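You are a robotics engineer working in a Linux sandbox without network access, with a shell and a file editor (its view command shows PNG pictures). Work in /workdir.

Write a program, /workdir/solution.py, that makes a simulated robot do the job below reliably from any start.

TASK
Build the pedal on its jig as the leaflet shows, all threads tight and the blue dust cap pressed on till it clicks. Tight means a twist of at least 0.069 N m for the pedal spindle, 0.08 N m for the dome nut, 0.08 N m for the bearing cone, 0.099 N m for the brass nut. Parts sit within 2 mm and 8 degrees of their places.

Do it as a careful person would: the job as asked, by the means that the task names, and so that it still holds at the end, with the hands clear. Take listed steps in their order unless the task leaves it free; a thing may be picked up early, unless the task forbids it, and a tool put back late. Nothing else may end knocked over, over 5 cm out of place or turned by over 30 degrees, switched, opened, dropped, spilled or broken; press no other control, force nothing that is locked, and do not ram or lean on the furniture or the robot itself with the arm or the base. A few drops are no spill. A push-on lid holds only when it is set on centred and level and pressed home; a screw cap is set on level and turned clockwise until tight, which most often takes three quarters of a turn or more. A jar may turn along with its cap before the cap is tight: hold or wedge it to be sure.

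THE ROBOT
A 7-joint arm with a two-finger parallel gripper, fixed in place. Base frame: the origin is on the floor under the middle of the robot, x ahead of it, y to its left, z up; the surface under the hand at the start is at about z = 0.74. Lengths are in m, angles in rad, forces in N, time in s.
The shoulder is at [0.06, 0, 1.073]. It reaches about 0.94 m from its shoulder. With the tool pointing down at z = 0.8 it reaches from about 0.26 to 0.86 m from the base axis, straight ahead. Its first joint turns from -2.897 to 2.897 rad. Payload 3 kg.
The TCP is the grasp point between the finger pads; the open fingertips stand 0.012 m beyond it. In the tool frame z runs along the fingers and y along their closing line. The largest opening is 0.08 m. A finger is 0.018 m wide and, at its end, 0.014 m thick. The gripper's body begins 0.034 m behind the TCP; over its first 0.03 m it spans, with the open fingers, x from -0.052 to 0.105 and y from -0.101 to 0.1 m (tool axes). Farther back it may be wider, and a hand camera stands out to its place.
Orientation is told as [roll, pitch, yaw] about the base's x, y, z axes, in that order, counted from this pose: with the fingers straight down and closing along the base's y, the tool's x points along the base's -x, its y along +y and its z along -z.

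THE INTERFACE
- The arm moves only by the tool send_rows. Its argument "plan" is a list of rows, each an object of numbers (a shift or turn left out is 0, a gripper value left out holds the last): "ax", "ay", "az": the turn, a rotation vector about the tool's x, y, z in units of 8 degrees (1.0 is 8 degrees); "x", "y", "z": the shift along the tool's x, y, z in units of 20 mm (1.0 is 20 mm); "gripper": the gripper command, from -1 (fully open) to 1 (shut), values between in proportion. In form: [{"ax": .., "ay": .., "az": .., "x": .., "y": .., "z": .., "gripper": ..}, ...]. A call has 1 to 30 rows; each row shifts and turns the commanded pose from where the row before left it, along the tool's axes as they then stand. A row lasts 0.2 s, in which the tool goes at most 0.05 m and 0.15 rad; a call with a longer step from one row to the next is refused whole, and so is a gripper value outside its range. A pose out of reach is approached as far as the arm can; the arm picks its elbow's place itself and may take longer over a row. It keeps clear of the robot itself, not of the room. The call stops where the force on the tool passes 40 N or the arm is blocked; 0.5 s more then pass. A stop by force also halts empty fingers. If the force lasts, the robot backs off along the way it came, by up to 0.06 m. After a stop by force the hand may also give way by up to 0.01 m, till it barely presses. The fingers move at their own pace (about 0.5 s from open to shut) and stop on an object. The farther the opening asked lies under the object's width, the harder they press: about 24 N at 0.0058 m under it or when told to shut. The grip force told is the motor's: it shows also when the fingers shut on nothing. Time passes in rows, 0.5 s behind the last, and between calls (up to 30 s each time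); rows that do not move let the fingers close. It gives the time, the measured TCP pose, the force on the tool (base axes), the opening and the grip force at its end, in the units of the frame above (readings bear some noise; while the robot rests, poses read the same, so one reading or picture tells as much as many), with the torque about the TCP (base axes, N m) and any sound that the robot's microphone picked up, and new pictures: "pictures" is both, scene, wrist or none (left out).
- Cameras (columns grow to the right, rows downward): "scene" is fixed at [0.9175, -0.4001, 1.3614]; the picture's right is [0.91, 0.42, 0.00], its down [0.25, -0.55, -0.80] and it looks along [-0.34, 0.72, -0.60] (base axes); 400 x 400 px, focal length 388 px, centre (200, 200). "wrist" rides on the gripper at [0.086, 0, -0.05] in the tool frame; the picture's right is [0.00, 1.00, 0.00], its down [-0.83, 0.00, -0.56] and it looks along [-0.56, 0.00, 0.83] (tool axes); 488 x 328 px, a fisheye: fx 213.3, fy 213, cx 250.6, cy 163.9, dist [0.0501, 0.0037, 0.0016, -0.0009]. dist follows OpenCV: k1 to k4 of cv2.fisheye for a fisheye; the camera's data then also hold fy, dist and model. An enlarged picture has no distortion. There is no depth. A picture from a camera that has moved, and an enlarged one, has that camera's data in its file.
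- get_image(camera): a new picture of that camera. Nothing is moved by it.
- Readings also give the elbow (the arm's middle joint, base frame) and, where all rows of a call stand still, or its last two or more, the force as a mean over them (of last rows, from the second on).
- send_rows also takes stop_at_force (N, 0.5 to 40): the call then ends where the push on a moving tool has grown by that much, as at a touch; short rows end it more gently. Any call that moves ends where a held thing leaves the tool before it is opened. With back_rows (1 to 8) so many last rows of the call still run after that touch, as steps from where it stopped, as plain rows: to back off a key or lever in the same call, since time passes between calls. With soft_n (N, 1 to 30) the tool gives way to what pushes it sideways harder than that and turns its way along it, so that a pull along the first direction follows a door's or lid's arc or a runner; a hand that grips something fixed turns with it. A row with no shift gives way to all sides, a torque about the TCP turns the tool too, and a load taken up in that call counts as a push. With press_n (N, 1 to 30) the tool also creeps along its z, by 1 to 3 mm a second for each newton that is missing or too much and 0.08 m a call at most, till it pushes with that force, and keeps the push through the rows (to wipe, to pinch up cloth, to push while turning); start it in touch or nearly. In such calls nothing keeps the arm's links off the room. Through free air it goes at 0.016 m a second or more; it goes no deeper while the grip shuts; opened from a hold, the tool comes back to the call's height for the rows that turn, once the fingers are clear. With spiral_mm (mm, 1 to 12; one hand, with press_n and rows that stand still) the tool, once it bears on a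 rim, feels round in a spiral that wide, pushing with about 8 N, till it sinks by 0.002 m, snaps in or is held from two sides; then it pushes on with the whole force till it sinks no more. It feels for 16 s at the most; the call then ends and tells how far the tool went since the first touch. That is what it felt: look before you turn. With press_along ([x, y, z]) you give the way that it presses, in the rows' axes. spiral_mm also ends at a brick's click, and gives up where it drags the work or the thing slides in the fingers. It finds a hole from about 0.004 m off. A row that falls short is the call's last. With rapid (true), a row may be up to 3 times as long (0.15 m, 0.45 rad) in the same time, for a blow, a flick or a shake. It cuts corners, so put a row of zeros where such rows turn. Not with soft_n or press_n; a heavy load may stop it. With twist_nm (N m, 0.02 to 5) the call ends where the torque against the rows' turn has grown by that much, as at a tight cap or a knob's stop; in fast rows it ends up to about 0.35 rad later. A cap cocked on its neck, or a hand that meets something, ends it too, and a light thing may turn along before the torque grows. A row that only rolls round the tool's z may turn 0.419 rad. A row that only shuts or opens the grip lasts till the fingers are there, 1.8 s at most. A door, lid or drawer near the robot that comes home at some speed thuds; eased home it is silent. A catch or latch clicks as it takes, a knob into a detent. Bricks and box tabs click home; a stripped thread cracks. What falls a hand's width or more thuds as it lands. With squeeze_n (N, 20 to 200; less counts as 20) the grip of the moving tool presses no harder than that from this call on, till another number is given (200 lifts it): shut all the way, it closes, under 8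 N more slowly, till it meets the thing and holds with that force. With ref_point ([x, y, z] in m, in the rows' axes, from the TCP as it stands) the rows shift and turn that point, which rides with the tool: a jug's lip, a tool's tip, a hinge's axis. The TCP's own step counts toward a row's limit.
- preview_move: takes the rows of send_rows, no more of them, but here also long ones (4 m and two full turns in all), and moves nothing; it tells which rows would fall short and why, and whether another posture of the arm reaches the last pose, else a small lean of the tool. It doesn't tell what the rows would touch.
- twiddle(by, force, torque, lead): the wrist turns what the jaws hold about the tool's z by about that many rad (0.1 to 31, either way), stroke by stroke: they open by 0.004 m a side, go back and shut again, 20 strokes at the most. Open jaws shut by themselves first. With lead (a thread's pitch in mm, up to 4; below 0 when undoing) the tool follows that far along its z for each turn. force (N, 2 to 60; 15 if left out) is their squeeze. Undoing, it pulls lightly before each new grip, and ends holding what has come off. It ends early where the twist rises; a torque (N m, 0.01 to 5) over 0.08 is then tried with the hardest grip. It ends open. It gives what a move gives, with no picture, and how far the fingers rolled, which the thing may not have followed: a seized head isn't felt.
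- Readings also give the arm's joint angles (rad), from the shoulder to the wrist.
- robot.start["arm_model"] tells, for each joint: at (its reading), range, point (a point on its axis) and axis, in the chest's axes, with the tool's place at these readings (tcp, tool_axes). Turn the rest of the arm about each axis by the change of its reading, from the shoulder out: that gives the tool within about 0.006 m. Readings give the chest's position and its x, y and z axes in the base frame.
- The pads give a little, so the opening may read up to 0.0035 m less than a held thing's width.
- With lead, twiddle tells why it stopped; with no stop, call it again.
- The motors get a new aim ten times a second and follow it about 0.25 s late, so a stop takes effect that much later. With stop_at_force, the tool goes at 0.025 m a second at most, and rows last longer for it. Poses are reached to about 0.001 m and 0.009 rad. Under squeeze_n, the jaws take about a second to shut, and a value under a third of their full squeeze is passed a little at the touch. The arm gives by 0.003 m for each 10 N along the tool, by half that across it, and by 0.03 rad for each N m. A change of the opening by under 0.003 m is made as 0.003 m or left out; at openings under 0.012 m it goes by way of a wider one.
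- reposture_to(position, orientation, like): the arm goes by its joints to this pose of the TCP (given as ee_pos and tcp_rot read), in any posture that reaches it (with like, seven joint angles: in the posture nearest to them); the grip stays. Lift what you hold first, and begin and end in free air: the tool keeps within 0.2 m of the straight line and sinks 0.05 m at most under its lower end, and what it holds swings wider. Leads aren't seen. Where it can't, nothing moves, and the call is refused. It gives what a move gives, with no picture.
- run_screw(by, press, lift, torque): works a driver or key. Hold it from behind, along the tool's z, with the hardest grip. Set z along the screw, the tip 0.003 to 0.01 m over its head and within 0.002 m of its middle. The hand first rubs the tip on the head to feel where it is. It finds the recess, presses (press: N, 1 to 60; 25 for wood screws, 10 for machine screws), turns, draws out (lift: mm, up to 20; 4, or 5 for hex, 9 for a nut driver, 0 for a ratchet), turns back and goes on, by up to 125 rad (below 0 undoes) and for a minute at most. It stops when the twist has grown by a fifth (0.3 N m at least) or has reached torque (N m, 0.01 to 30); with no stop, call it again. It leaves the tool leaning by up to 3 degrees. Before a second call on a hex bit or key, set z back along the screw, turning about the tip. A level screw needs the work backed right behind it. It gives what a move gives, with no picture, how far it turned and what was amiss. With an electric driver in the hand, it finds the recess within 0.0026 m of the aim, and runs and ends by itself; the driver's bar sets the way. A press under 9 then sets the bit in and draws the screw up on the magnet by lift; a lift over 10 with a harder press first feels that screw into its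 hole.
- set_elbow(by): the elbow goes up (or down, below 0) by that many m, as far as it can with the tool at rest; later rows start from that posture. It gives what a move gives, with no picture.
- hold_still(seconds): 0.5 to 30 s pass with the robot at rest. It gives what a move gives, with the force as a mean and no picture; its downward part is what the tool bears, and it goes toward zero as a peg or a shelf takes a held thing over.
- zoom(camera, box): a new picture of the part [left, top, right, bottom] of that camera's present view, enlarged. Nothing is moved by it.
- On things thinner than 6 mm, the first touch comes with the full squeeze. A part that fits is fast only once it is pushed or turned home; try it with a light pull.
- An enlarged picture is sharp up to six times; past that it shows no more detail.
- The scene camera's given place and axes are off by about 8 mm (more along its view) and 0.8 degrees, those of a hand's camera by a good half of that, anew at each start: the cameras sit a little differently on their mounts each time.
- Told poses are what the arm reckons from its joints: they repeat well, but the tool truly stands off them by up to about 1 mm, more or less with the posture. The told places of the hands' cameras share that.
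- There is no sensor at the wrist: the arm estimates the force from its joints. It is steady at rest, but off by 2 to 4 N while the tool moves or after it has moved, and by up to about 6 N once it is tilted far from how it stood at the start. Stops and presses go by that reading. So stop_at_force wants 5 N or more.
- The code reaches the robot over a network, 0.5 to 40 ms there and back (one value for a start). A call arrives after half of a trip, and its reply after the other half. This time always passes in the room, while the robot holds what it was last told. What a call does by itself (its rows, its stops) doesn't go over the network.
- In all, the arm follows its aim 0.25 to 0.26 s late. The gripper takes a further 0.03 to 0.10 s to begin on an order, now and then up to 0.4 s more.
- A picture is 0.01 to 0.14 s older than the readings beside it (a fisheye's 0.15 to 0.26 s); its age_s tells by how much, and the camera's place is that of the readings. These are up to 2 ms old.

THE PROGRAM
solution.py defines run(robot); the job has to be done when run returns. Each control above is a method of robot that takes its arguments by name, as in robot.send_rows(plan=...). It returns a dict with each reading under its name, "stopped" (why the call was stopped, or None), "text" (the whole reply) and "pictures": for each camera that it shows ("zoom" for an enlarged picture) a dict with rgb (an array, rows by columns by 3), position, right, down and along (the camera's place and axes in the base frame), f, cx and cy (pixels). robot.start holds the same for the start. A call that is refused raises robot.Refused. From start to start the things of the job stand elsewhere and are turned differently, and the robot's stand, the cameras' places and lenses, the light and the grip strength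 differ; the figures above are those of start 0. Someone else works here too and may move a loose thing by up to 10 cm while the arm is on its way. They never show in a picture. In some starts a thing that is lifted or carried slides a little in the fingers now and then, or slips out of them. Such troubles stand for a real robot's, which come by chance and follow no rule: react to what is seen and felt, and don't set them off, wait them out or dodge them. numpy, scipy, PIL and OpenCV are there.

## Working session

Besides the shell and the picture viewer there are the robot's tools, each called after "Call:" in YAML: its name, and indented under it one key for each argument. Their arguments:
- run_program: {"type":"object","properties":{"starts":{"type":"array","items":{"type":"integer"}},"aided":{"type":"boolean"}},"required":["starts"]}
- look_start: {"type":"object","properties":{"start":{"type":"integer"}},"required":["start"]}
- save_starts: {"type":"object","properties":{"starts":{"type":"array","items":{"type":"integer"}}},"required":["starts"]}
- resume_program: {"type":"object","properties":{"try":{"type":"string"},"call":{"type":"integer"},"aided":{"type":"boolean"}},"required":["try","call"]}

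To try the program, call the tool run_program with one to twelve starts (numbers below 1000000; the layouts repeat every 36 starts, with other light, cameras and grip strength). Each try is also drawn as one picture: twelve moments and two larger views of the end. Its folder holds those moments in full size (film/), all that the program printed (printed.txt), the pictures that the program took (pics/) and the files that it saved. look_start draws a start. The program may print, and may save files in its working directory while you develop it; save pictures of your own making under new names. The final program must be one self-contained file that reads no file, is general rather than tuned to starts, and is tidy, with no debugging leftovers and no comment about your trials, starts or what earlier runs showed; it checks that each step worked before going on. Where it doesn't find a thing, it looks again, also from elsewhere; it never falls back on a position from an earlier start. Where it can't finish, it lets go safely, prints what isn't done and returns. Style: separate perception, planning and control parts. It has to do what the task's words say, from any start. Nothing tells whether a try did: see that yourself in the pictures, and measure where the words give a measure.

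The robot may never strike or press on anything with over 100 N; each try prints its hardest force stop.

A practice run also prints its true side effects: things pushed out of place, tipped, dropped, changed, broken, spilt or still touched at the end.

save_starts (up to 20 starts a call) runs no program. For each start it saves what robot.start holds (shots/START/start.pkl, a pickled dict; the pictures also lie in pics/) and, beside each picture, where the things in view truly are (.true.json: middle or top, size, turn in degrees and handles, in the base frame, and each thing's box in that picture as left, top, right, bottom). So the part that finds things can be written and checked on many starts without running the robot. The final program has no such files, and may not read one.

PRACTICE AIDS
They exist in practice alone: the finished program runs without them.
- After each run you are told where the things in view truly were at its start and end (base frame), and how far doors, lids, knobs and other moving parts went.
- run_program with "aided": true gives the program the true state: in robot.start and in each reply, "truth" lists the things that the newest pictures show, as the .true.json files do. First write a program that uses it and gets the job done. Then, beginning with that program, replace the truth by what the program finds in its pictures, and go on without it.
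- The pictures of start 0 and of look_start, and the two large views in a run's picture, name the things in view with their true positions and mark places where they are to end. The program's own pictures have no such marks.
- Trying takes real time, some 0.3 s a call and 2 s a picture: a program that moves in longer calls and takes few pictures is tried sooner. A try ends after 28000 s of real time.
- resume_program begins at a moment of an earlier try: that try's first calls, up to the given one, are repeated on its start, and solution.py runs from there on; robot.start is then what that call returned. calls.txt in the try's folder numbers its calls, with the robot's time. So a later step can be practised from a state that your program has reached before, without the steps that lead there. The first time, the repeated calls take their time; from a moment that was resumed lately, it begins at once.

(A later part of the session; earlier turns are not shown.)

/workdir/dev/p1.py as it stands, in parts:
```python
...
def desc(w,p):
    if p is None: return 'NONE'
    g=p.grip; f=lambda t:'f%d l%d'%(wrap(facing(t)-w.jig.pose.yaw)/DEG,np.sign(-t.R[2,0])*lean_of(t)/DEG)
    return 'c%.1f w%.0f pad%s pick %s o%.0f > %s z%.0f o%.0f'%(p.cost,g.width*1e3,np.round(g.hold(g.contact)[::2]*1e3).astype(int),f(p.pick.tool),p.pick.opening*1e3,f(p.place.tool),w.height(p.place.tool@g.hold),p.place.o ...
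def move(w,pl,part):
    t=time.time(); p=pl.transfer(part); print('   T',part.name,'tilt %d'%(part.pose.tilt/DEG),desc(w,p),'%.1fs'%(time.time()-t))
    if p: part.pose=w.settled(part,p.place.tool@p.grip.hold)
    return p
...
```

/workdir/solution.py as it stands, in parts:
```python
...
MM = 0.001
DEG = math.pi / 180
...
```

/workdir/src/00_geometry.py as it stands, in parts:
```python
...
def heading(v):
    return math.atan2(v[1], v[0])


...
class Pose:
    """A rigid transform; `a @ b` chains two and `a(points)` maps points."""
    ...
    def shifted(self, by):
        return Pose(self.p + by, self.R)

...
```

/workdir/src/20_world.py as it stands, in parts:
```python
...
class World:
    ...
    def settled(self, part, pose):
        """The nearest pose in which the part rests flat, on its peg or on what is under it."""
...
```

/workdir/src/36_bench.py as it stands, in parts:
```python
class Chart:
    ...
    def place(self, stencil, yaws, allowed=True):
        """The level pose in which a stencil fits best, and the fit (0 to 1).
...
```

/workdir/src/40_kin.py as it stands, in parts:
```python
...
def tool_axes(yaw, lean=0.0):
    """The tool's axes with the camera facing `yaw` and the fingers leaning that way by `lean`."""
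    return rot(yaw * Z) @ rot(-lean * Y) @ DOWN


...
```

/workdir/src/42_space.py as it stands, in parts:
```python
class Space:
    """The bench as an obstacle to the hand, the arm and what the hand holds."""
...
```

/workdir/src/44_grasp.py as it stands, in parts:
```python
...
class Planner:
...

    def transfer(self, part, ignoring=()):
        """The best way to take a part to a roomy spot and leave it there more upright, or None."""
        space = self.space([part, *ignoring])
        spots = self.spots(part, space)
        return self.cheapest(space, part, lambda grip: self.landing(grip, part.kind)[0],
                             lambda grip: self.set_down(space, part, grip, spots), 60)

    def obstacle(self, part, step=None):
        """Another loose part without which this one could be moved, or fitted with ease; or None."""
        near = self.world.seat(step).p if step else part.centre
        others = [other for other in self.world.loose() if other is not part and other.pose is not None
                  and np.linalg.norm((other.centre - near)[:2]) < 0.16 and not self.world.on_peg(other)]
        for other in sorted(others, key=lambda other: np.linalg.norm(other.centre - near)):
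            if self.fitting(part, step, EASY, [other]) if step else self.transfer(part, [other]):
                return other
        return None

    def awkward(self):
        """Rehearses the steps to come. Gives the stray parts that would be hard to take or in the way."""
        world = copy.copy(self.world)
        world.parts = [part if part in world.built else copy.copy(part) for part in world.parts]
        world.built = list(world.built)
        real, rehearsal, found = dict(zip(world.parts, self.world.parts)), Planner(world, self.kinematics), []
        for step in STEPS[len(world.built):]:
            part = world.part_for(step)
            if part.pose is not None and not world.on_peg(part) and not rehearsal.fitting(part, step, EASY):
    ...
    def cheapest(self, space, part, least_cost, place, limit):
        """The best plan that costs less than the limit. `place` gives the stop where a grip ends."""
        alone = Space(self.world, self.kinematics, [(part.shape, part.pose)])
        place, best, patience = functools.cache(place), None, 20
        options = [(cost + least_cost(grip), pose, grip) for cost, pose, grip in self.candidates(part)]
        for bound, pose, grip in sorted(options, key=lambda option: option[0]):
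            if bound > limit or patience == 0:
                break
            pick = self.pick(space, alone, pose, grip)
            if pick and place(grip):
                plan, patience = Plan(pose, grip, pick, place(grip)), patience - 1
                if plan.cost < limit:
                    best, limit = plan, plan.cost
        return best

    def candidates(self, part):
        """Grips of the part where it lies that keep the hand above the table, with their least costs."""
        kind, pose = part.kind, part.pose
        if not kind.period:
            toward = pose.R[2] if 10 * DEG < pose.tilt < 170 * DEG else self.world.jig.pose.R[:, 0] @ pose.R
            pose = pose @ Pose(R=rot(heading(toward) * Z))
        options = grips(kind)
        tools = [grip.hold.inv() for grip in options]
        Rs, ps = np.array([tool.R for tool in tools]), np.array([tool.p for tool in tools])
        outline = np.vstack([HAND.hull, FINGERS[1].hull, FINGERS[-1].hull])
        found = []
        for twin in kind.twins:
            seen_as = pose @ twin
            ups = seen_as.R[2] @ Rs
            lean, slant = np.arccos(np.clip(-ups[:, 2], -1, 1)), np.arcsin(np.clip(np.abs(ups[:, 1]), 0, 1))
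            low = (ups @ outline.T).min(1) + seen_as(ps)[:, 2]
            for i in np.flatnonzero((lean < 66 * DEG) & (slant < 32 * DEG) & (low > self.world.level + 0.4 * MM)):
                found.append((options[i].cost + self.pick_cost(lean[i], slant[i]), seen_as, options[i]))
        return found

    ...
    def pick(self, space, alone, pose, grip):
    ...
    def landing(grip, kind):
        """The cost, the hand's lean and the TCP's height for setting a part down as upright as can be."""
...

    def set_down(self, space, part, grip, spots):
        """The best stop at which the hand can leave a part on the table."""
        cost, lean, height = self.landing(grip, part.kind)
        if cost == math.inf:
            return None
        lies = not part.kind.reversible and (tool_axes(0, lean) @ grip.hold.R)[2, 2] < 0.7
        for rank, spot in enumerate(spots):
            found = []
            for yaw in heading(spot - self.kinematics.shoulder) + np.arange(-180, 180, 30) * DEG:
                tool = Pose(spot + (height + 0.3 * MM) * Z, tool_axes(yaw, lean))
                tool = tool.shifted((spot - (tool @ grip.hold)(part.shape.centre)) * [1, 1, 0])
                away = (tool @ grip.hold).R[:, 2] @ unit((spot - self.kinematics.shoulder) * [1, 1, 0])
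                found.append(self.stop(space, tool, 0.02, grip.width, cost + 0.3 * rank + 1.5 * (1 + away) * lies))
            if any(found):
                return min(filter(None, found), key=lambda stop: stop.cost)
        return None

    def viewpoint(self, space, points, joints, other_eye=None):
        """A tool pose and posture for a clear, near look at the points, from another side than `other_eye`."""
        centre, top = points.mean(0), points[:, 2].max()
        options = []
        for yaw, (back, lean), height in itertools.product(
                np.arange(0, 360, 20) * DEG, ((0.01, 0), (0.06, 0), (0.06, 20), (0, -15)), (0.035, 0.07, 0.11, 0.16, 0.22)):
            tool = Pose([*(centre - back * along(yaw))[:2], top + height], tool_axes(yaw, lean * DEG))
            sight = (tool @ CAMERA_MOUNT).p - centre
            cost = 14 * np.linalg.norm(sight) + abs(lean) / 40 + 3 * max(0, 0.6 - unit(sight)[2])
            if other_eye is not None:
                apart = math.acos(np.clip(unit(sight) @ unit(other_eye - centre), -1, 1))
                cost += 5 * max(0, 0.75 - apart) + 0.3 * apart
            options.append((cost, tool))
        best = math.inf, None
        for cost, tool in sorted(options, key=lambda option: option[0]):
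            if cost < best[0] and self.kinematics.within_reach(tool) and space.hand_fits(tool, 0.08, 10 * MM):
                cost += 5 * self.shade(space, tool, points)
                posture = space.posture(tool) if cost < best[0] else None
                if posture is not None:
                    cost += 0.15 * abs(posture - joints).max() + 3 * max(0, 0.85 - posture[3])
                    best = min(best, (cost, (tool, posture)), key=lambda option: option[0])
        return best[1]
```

```bash
cd /workdir; python3 - <<'E'
s=open('src/44_grasp.py').read()
a=s.index("    def transfer(self, part, ignoring=()):"); b=s.index("    def obstacle(self, part, step=None):")
s=s[:a]+'''    def transfer(self, part, ignoring=()):
        """The best way to take a part to a roomy spot and leave it there more upright, or None."""
        space = self.space([part, *ignoring])
        spots = self.spots(part, space)
        plan = self.cheapest(space, part, lambda grip: self.landing(grip, part.kind)[0],
                             lambda grip: next(self.set_downs(space, part, grip, spots), None), 60)
        if plan and self.world.settled(part, plan.place.tool @ plan.grip.hold).tilt > 45 * DEG:
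            least = math.inf
            for stop in itertools.islice(self.set_downs(space, part, plan.grip, spots), 30):
                cost = self.prospect(space, part, self.world.settled(part, stop.tool @ plan.grip.hold))
                if cost + stop.cost < least:
                    plan.place, least = stop, cost + stop.cost
                if cost < 1:
                    break
        return plan

    def prospect(self, space, part, pose):
        """How much dearer than in the open it will be to turn the part up from that pose."""
        alone = Space(self.world, self.kinematics, [(part.shape, pose)])
        options = sorted(((cost + self.landing(grip, part.kind)[0], seen_as, grip)
                          for cost, seen_as, grip in self.candidates(part.kind, pose)), key=lambda option: option[0])
        feasible = (cost for cost, seen_as, grip in options[:15] if self.pick(space, alone, seen_as, grip))
        return next(feasible, options[0][0] + 10) - options[0][0]

'''+s[b:]
s=s.replace("in self.candidates(part)]","in self.candidates(part.kind, part.pose)]")
s=s.replace('''    def candidates(self, part):
        """Grips of the part where it lies that keep the hand above the table, with their least costs."""
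        kind, pose = part.kind, part.pose
''','''    def candidates(self, kind, pose):
        """Grips of a part in that pose that keep the hand above the table, with their least costs."""
''')
a=s.index("    def set_down(self, space, part, grip, spots):"); b=s.index("    def viewpoint(")
s=s[:a]+'''    def set_downs(self, space, part, grip, spots):
        """The stops at which the hand can leave a part on the table, spot by spot, the better ones first."""
        cost, lean, height = self.landing(grip, part.kind)
        for rank, spot in enumerate(spots if cost < math.inf else []):
            found = []
            for yaw in heading(spot - self.kinematics.shoulder) + np.arange(-180, 180, 30) * DEG:
                tool = Pose(spot + (height + 0.3 * MM) * Z, tool_axes(yaw, lean))
                tool = tool.shifted((spot - (tool @ grip.hold)(part.shape.centre)) * [1, 1, 0])
                found.append(self.stop(space, tool, 0.02, grip.width, cost + 0.3 * rank))
            yield from sorted(filter(None, found), key=lambda stop: stop.cost)

'''+s[b:]
open('src/44_grasp.py','w').write(s)
s=open('dev/p1.py').read()
s=s.replace("""    if p: part.pose""","""    if p is None:
        o=pl.obstacle(part)
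        return o and move(w,pl,o)
    if p: part.pose""")
open('dev/p1.py','w').write(s)
E
cd dev; export OMP_NUM_THREADS=1 OPENBLAS_NUM_THREADS=1; timeout 560 python3 p1.py 6 4 5 6 > /tmp/pa.txt 2>&1 & timeout 560 python3 p1.py 6 8 9 13 > /tmp/pb.txt 2>&1; wait; cat /tmp/pa.txt /tmp/pb.txt
```

```text
== 4
  awkward ['dome nut', 'dome nut'] 10.8s
   T dome nut tilt 0 c2.9 w13 pad[0 8] pick f58 l0 o19 > f83 l0 z0 o23 0.5s
   T dome nut tilt 0 NONE 0.4s
  awkward ['dome nut'] 8.0s
   T dome nut tilt 0 NONE 0.2s
   11 dome nut tilt 0 NONE 0.1s
   T dome nut tilt 0 NONE 0.2s
   16 cap tilt 0 c2.1 w31 pad[0 4] pick f-45 l5 o41 > f-180 l4 z139 o41 6.0s
   total 34 s
== 5
  awkward ['rod plate', 'block', 'dome nut', 'cap'] 0.8s
   T rod plate tilt 100 c19.7 w66 pad[0 4] pick f71 l14 o76 > f-44 l14 z18 o76 1.7s
   T block tilt 90 c7.1 w29 pad[0 4] pick f-74 l-45 o39 > f-127 l45 z0 o39 1.3s
   T dome nut tilt 0 c4.8 w11 pad[ 0 11] pick f-87 l-19 o21 > f146 l-19 z0 o21 0.3s
   T cap tilt 90 c15.4 w31 pad[0 4] pick f-176 l0 o41 > f125 l0 z16 o41 7.3s
  awkward ['rod plate', 'cap'] 1.5s
   T rod plate tilt 100 c17.2 w66 pad[0 8] pick f135 l0 o76 > f139 l0 z18 o76 1.5s
   T cap tilt 90 c7.1 w31 pad[0 4] pick f125 l-50 o37 > f69 l29 z3 o41 1.7s
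  awkward ['rod plate'] 1.9s
   T rod plate tilt 100 c17.5 w66 pad[0 8] pick f139 l0 o76 > f47 l0 z18 o76 1.8s
  awkward ['rod plate'] 1.8s
   T rod plate tilt 100 c8.0 w66 pad[-4  8] pick f-132 l-40 o76 > f137 l54 z1 o76 0.3s
   total 28 s
== 6
  awkward ['dome nut', 'dome nut', 'cap'] 2.5s
   T dome nut tilt 0 NONE 0.0s
   T dome nut tilt 0 c4.1 w11 pad[ 0 11] pick f-160 l-14 o21 > f136 l-15 z0 o21 0.6s
   T cap tilt 179 c21.9 w31 pad[0 8] pick f-75 l-45 o41 > f97 l29 z21 o41 3.8s
  awkward ['dome nut', 'cap'] 2.5s
   T dome nut tilt 0 NONE 0.1s
   T cap tilt 90 c7.3 w31 pad[0 4] pick f-82 l20 o41 > f-172 l-54 z4 o41 1.3s
  awkward ['dome nut'] 3.1s
   T dome nut tilt 0 NONE 0.0s
   10 dome nut tilt 0 NONE 0.0s
   T dome nut tilt 0 c8.1 w11 pad[-5 10] pick f-127 l-35 o21 > f3 l-35 z0 o21 0.1s
   total 22 s
== 8
  awkward ['rod plate', 'dome nut', 'cap'] 2.8s
   T rod plate tilt 100 c21.6 w66 pad[4 8] pick f70 l25 o72 > f163 l25 z18 o76 1.6s
   T dome nut tilt 0 c4.1 w11 pad[-4  8] pick f-115 l-4 o15 > f102 l-4 z0 o21 0.4s
   T cap tilt 179 c22.0 w31 pad[0 8] pick f-104 l20 o41 > f-44 l-54 z21 o41 11.7s
  awkward ['rod plate', 'cap'] 1.9s
   T rod plate tilt 100 c8.8 w66 pad[-4  8] pick f-16 l-40 o72 > f127 l54 z1 o76 0.1s
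   T cap tilt 90 c7.5 w31 pad[0 4] pick f-44 l20 o41 > f-74 l-54 z4 o41 0.7s
  awkward [] 2.6s
   15 brass nut tilt 0 NONE 2.0s
   T brass nut tilt 0 c2.9 w13 pad[0 8] pick f-149 l-9 o23 > f122 l-4 z1 o23 2.8s
   total 34 s
== 9
  awkward ['block', 'dome nut'] 1.6s
   T block tilt 90 c16.5 w29 pad[0 8] pick f86 l6 o39 > f147 l0 z12 o39 2.5s
   T dome nut tilt 0 c2.7 w13 pad[0 8] pick f109 l0 o19 > f147 l0 z0 o23 0.5s
  awkward ['block'] 1.2s
   T block tilt 90 c7.2 w29 pad[0 4] pick f-32 l-40 o39 > f175 l50 z0 o39 0.2s
  awkward [] 1.2s
   total 14 s
== 13
  awkward ['block', 'cap'] 7.0s
   T block tilt 90 c20.6 w29 pad[0 8] pick f171 l10 o39 > f-41 l10 z12 o32 1.5s
   T cap tilt 0 c0.0 w31 pad[0 4] pick f149 l0 o41 > f147 l0 z0 o41 3.2s
  awkward ['block'] 2.5s
   T block tilt 90 c7.1 w29 pad[0 4] pick f-41 l-40 o39 > f108 l50 z0 o39 0.3s
  awkward [] 2.7s
   total 24 s
```

```bash
cd /workdir/dev; cat s1.py | cut -c1-260; echo ------; cat s2.py | cut -c1-260 | head -20; echo ------; cat s3.py | cut -c1-260 | head -20; echo -----; cat s5.py | cut -c1-260; echo ----; sed -n 1,200p p.py | cut -c1-240
```

```text
from tr import *
def setup(i):
    d=loada(i); st=pickle.load(open(f'/workdir/shots/{i}/start.pkl','rb')); cal=Calibration(Kinematics(st))
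    for k in ('pano','jig','fing','wide'):
        for v in d[k]:
            v.swivel=Pose()
            if k=='pano': v.swivel=v.real.inv()@v.pose; v.told=v.real; v.opening=0.08
            cal.apply(v)
    return d,cal
if __name__=='__main__':
  ims=[]
  for i in SEEN:
    d,cal=setup(i); w=World(); t=time.time(); v=d['pano'][0]
    r=search(JIG,[v],(d['rough']+0.02*Z,-Z),0.045,w,level=True); t1=time.time()-t
    jig=cal.solve(r[0][1],d['jig'],d['fing'])
    print(i,[(round(s,2),round(p.yaw/DEG)) for s,p in r],r[0][1].p,'%.2f'%t1,'->',np.round(jig.p*1e3,1),round(jig.yaw/DEG,2),np.round(edge_support(JIG.shape,jig,d['jig'])[0],2),np.round(cal.values*1e3,1),'%.1f'%(time.time()-t))
    pickle.dump((cal.values,jig.p,jig.R),open(f'/workdir/data/c{i}.pkl','wb'))
    pal=np.array([(0,0,0),(120,80,40),(220,190,120),(230,230,230),(50,50,50),(0,150,150),(0,0,255),(255,0,0),(255,130,0),(200,200,0)],np.uint8)
    if i in (0,5,7,10): ims.append(pal[d['pano'][2].colours])
  show(ims,2,900)
------
from s1 import *
ims=[]
for i in (9,0,6):
    d,cal=setup(i); w=World(); val,p,R=pickle.load(open(f'/workdir/data/c{i}.pkl','rb')); cal.values=val
    for v in d['fing']:
        cal.apply(v); im=v.rgb.copy()
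        for s,q in v.hand[1:]:
            for u in v.project((v.pose@q)(s.edges[:,:3])): cv2.circle(im,(int(u[0]),int(u[1])),1,(0,255,0),-1)
        ims.append(im)
show(ims,5,360)
------
from s1 import *
def ready(i):
    d,cal=setup(i); val,p,R=pickle.load(open(f'/workdir/data/c{i}.pkl','rb')); cal.values=val
    for v in d['pano']: cal.apply(v)
    w=World(); w.jig.pose=Pose(p,R); w.level=p[2]; return d['pano'][1:],w,cal
if __name__=='__main__':
  for i in range(20):
    st=pickle.load(open(f'/workdir/shots/{i}/start.pkl','rb')); print(i,*spot_jig(View(st['pictures']['scene']),0.74),end=' | ' if i%2==0 else '\n')
  for i in SEEN:
    vs,w,cal=ready(i); t=time.time(); ch=Chart(vs,w.jig.pose.p,0.56); f,l=find_leaflet(ch); t1=time.time(); J=w.jig.pose.inv()
    bs=find_boards(Chart(vs,w.jig.pose.p+0.01*Z,0.5),vs,w)
    print(i,'leaf %.2f'%f,(J@l).p[:2],round((J@l).yaw/DEG),'%.1f'%(t1-t),[('%.2f'%f,(J@p).p[:2].round(3),round((J@p).yaw/DEG,1),'%.2f'%edge_support(BLANK,p,vs)[0]) for f,p in bs],'%.1f'%(time.time()-t1))
-----
from s4 import *
import sys,lib
ims=[]
if sys.argv[1:]: lib.DBG=1
for i in list(map(int,sys.argv[1:])) or SEEN:
    vs,w,cal=fixtures(i); t=time.time(); find_parts(w,vs,w.parts)
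    print(i,'%.1fs'%(time.time()-t),len(w.clutter),'home %.2f'%min(p.score for p in w.parts if p.name not in ('rod plate','block','dome nut','cap')),end='')
    for p in w.parts:
        if p.name in ('rod plate','block','dome nut','cap') or p.pose is None: print(' ',p.name[:3],'%.2f'%p.score,err(i,p,p.pose).replace('tilt','') if p.pose else 'MISSING',end=';')
    print()
    ims.append(overlay(vs[1],[(w.leaflet.shape,w.leaflet.pose)],col=(255,0,0))[:400])
    pickle.dump([(t.pose.p,t.pose.R) if t.pose else None for t in [w.jig,w.leaflet]+w.boards+w.parts],open(f'/workdir/data/w{i}.pkl','wb'))
show(ims[:6],2,900)
----
# physics-test helpers (start 17)
CAL='/workdir/dev/cal53.pkl'
class Rig:
    def __init__(s,robot):
        s.robot=robot
        if 'arm_model' not in robot.start:
            st=pickle.load(open('/workdir/shots/53/start.pkl','rb')); robot.start['arm_model']=st['arm_model']; robot.start['pictures']=st['pictures']
        s.arm=Arm(robot); s.eye=Eye(robot,s.arm); s.kin=s.arm.kinematics
        if not os.path.exists(CAL): s.calibrate()
        val,p,R=pickle.load(open(CAL,'rb')); s.arm.calibration.values=val; s.jig=Pose(p,R); s.arm._read(s.arm.reply)
    def calibrate(s):
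        arm,eye=s.arm,s.eye; jig=upright([0.5764,0.3496,0.740],-45*DEG); JV=[];FV=[]
        for k,(yaw,lean,back,z) in enumerate([(45,0,.12,.95),(45,20,.19,.91),(100,0,.1,.89),(150,0,.1,.87),(45,0,.09,.87),(-10,0,.1,.89),(-60,0,.1,.87)]):
            R=tool_axes(yaw*DEG,lean*DEG); p=jig.p-back*along(yaw*DEG)-R@CAMERA_MOUNT.p; p[2]=z
            s.goto(Pose(p,R),0.9); JV.append(eye.close(jig(JIG.hull),2*MM))
            if k in (0,1,2):
                w=(0.08,0.02,0.05)[k]; arm.grip(w)
                for q in ((1,-1) if w>0.03 else (0,)): FV.append(eye.close(arm.pose([0,q*(w/2+0.006),0]),0.022))
                arm.grip(0.08)
        jig=arm.calibration.solve(jig,JV,FV,(5,4,3,2,1.5,1,.7,.5,.35,.3)); log(fmt(jig),arm.calibration.values*1e3,edge_support(JIG,jig,JV))
        pickle.dump((arm.calibration.values,jig.p,jig.R),open(CAL,'wb'))
    def goto(s,T,safe=0.96):
        arm=s.arm
        if arm.aim.p[2]<safe-1e-3: s.ok(arm.move(arm.aim.shifted([0,0,safe-arm.aim.p[2]]),0.03))
        U=Pose([T.p[0],T.p[1],max(safe,T.p[2])],T.R); q=s.kin.posture(U)
        path=between(arm.aim,U,0.04,0.13); Q=s.kin.follow(arm.joints,path)
        if Q is None or np.abs(Q[-1]-q).max()>0.5: log('reposture',arm.joints,q); s.ok(arm.reposture(U,q))
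        s.ok(arm.move(U)); s.ok(arm.move(T,0.03))
    def ok(s,st):
        if st: say(s.arm,'STOP'); raise Trouble(st)
    def view(s,c,half,yaw,z,back=0.09,lean=0,safe=0.96):
        R=tool_axes(yaw*DEG,lean*DEG); p=np.array(c)-back*along(yaw*DEG)-R@CAMERA_MOUNT.p; p[2]=z
        s.goto(Pose(p,R),safe); return s.eye.close(np.array(c),half)
    def locate(s,name,pose,yaw,spread=(3,3,1,.3,.3,8),dz=0.03,tag=True,dyaw=70):
        sh=SHAPES[name]; top=pose(sh.hull)[:,2].max(); vs=[]
        for k,y in enumerate((yaw+dyaw,yaw)):
            s.goto(Pose([pose.p[0],pose.p[1],top+dz],tool_axes(y*DEG)),0.96 if k==0 else top+dz); vs.append(s.eye.close(pose(sh.hull),4*MM))
        pose=fit_pose(sh,pose,vs,spread); log(name,'at',fmt(pose),edge_support(sh,pose,vs))
        if tag: snap(np.hstack([overlay(v,[(sh,pose)]) for v in vs]),name)
        return pose
    def inhand(s,name,hold,spread=(2,.3,.3,3,3,3),tag=''):
        sh=SHAPES[name]; s.arm.settle(); v=s.eye.close((s.arm.pose@hold)(sh.hull),4*MM); T=v.tool
        p=fit_pose(sh,T@hold,[v],spread,axes=T.R,pivot=hold.inv().p,reaches=(2,1.3,.8,.5,.35,.3))
        h=T.inv()@p; log(name,'in hand',tag,np.round(h.p*1e3,2),np.round(rotvec(h.R@hold.R.T)/DEG,2),'was',np.round(hold.p*1e3,2),edge_support(sh,p,[v]))
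        snap(overlay(v,[(sh,p)]),name+'_hand'); return h
    def pic(s,c,half,tag,bodies=()):
        v=s.eye.close(np.array(c),half); snap(overlay(v,bodies),tag); return v
    def scene(s,tag,dz=0.10,half=0.09): scene_zoom(s.robot,s.jig.p+[0,0,dz],half,tag)
    def take(s,name,pose,yaw,z,width,off=(0,0),squeeze=200,spread=(3,3,.7,.3,.3,8),ydeg=None,dz=0.03,lift=0.03,dyaw=70,period=180):
        arm=s.arm; sh=SHAPES[name]; arm.grip(0.08)
        pose=s.locate(name,pose,yaw,spread,dz=dz,dyaw=dyaw)
        if ydeg is not None: yaw=(pose.yaw+ydeg*DEG+round((yaw*DEG-pose.yaw-ydeg*DEG)/(period*DEG))*period*DEG)/DEG
        G=Pose(pose([off[0],off[1],z]),tool_axes(yaw*DEG))
        arm.grip(min(0.08,width+0.012)); s.ok(arm.move(G.shifted([0,0,dz]))); s.ok(arm.move(G,0.006,stop_at_force=12)); arm.settle(); say(arm,'pre')
        v=s.pic(G.p,0.03,'pre',[(sh,pose)])
        arm.grip(0.0,squeeze_n=squeeze); say(arm,'closed')
        hold=v.tool.inv()@pose; hold.p[1]=0
        hold=s.inhand(name,hold,(.3,1,.05,2,2,2),tag='closed')
        s.ok(arm.shift([0,0,lift],0.005)); say(arm,'lifted')
        return s.inhand(name,hold,(1,.3,.05,2,2,2),tag='lifted')
    def carry(s,name,hold,z,yaw=None,xy=(0,0),tool_yaw=45,safe=1.0):
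        """bring the held part upright over the jig"""
        arm=s.arm; T=Pose(arm.aim.p,tool_axes(tool_yaw*DEG)); R=(T@hold).R; R=turn_onto(R[:,2],Z)@R
        if yaw is not None: R=rot(wrap(s.jig.yaw+yaw*DEG-heading(R[:,0]),math.pi if name!='block' else 2*math.pi)*Z)@R
        s.target=Pose(s.jig([xy[0],xy[1],z]),R)
        s.goto(s.target@hold.inv(),safe); hold=s.inhand(name,hold,(1,.3,.05,2,2,2),tag='over')
        s.ok(arm.move(s.target@hold.inv())); arm.settle(); s.where(hold,'over'); return hold
    def where(s,hold,tag): log(tag,'part in jig',fmt(s.jig.inv()@s.arm.pose@hold))
    def lower(s,hold,z,force=8,step=0.005):
        st=s.arm.move(Pose([*s.target.p[:2],s.jig.p[2]+z],s.target.R)@hold.inv(),step,stop_at_force=force); s.arm.settle(); say(s.arm,'lowered'); s.where(hold,'lowered'); return st
    def release(s,by=0.005):
        s.arm.grip(min(0.08,s.arm.opening+by)); say(s.arm,'released')
    def check(s,name,pose,tag='check',spread=(1,1,3,5,5,5),others=()):
        sh=SHAPES[name]; v=s.eye.close(pose(sh.hull),6*MM); p=fit_pose(sh,pose,[v],spread,others=others)
        log(name,tag,fmt(s.jig.inv()@p),edge_support(sh,p,[v],others)); snap(overlay(v,[(sh,p)]),name+tag)
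    def strokes(s,start,sweep,open_w,n,dz=0.0):
        g=float(1-open_w/0.04); k=math.ceil(sweep/0.415); arm=s.arm
        for i in range(n):
            poses=[start]+[start@Pose([0,0,dz*(j+1)/k],rot(sweep*(j+1)/k*Z)) for j in range(k)]; end=poses[-1]; start=start@Pose([0,0,dz])
            poses+=[end,end]+[start@Pose(R=rot(sweep*(k-j-1)/k*Z)) for j in range(k)]
            rows,last=arm._rows([arm.aim]+poses[1:]); rows[0]['gripper']=1.0; rows[k+2]['gripper']=g
            rep=arm._read(s.robot.send_rows(plan=rows,squeeze_n=20)); arm._aim=last; s.ok(rep['stopped'])
        return start
    def tighten(s,start,sweep,torque,name,nut,n=8,force=15):
        arm=s.arm
        for i in range(n):
            arm.twiddle(by=sweep,lead=1.0,torque=torque,force=force); say(arm,'tw'); done='rose' in arm.reply['text']
            s.ok(arm.move(start,turn=0.14)); nut=s.zof(name,nut,tag='n' if done else None); say(arm,'back')
            if done: break
        return nut
    def zof(s,name,pose,others=(),tag=None):
        sh=SHAPES[name]; v=s.eye.close(pose(sh.hull),5*MM); best=None
        for a in (0,20,40):
            p=fit_pose(sh,pose.turned(a*DEG*Z),[v],(.1,.1,2,.3,.3,15),others=others,reaches=(1.5,1,.7,.5,.35)); q=edge_support(sh,p,[v],others)[0]
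            if best is None or q>best[0]: best=(q,p)
        log(name,'now',fmt(s.jig.inv()@best[1]),'%.2f'%best[0])
        if tag: snap(overlay(v,[(sh,best[1])]),tag)
        return best[1]
```

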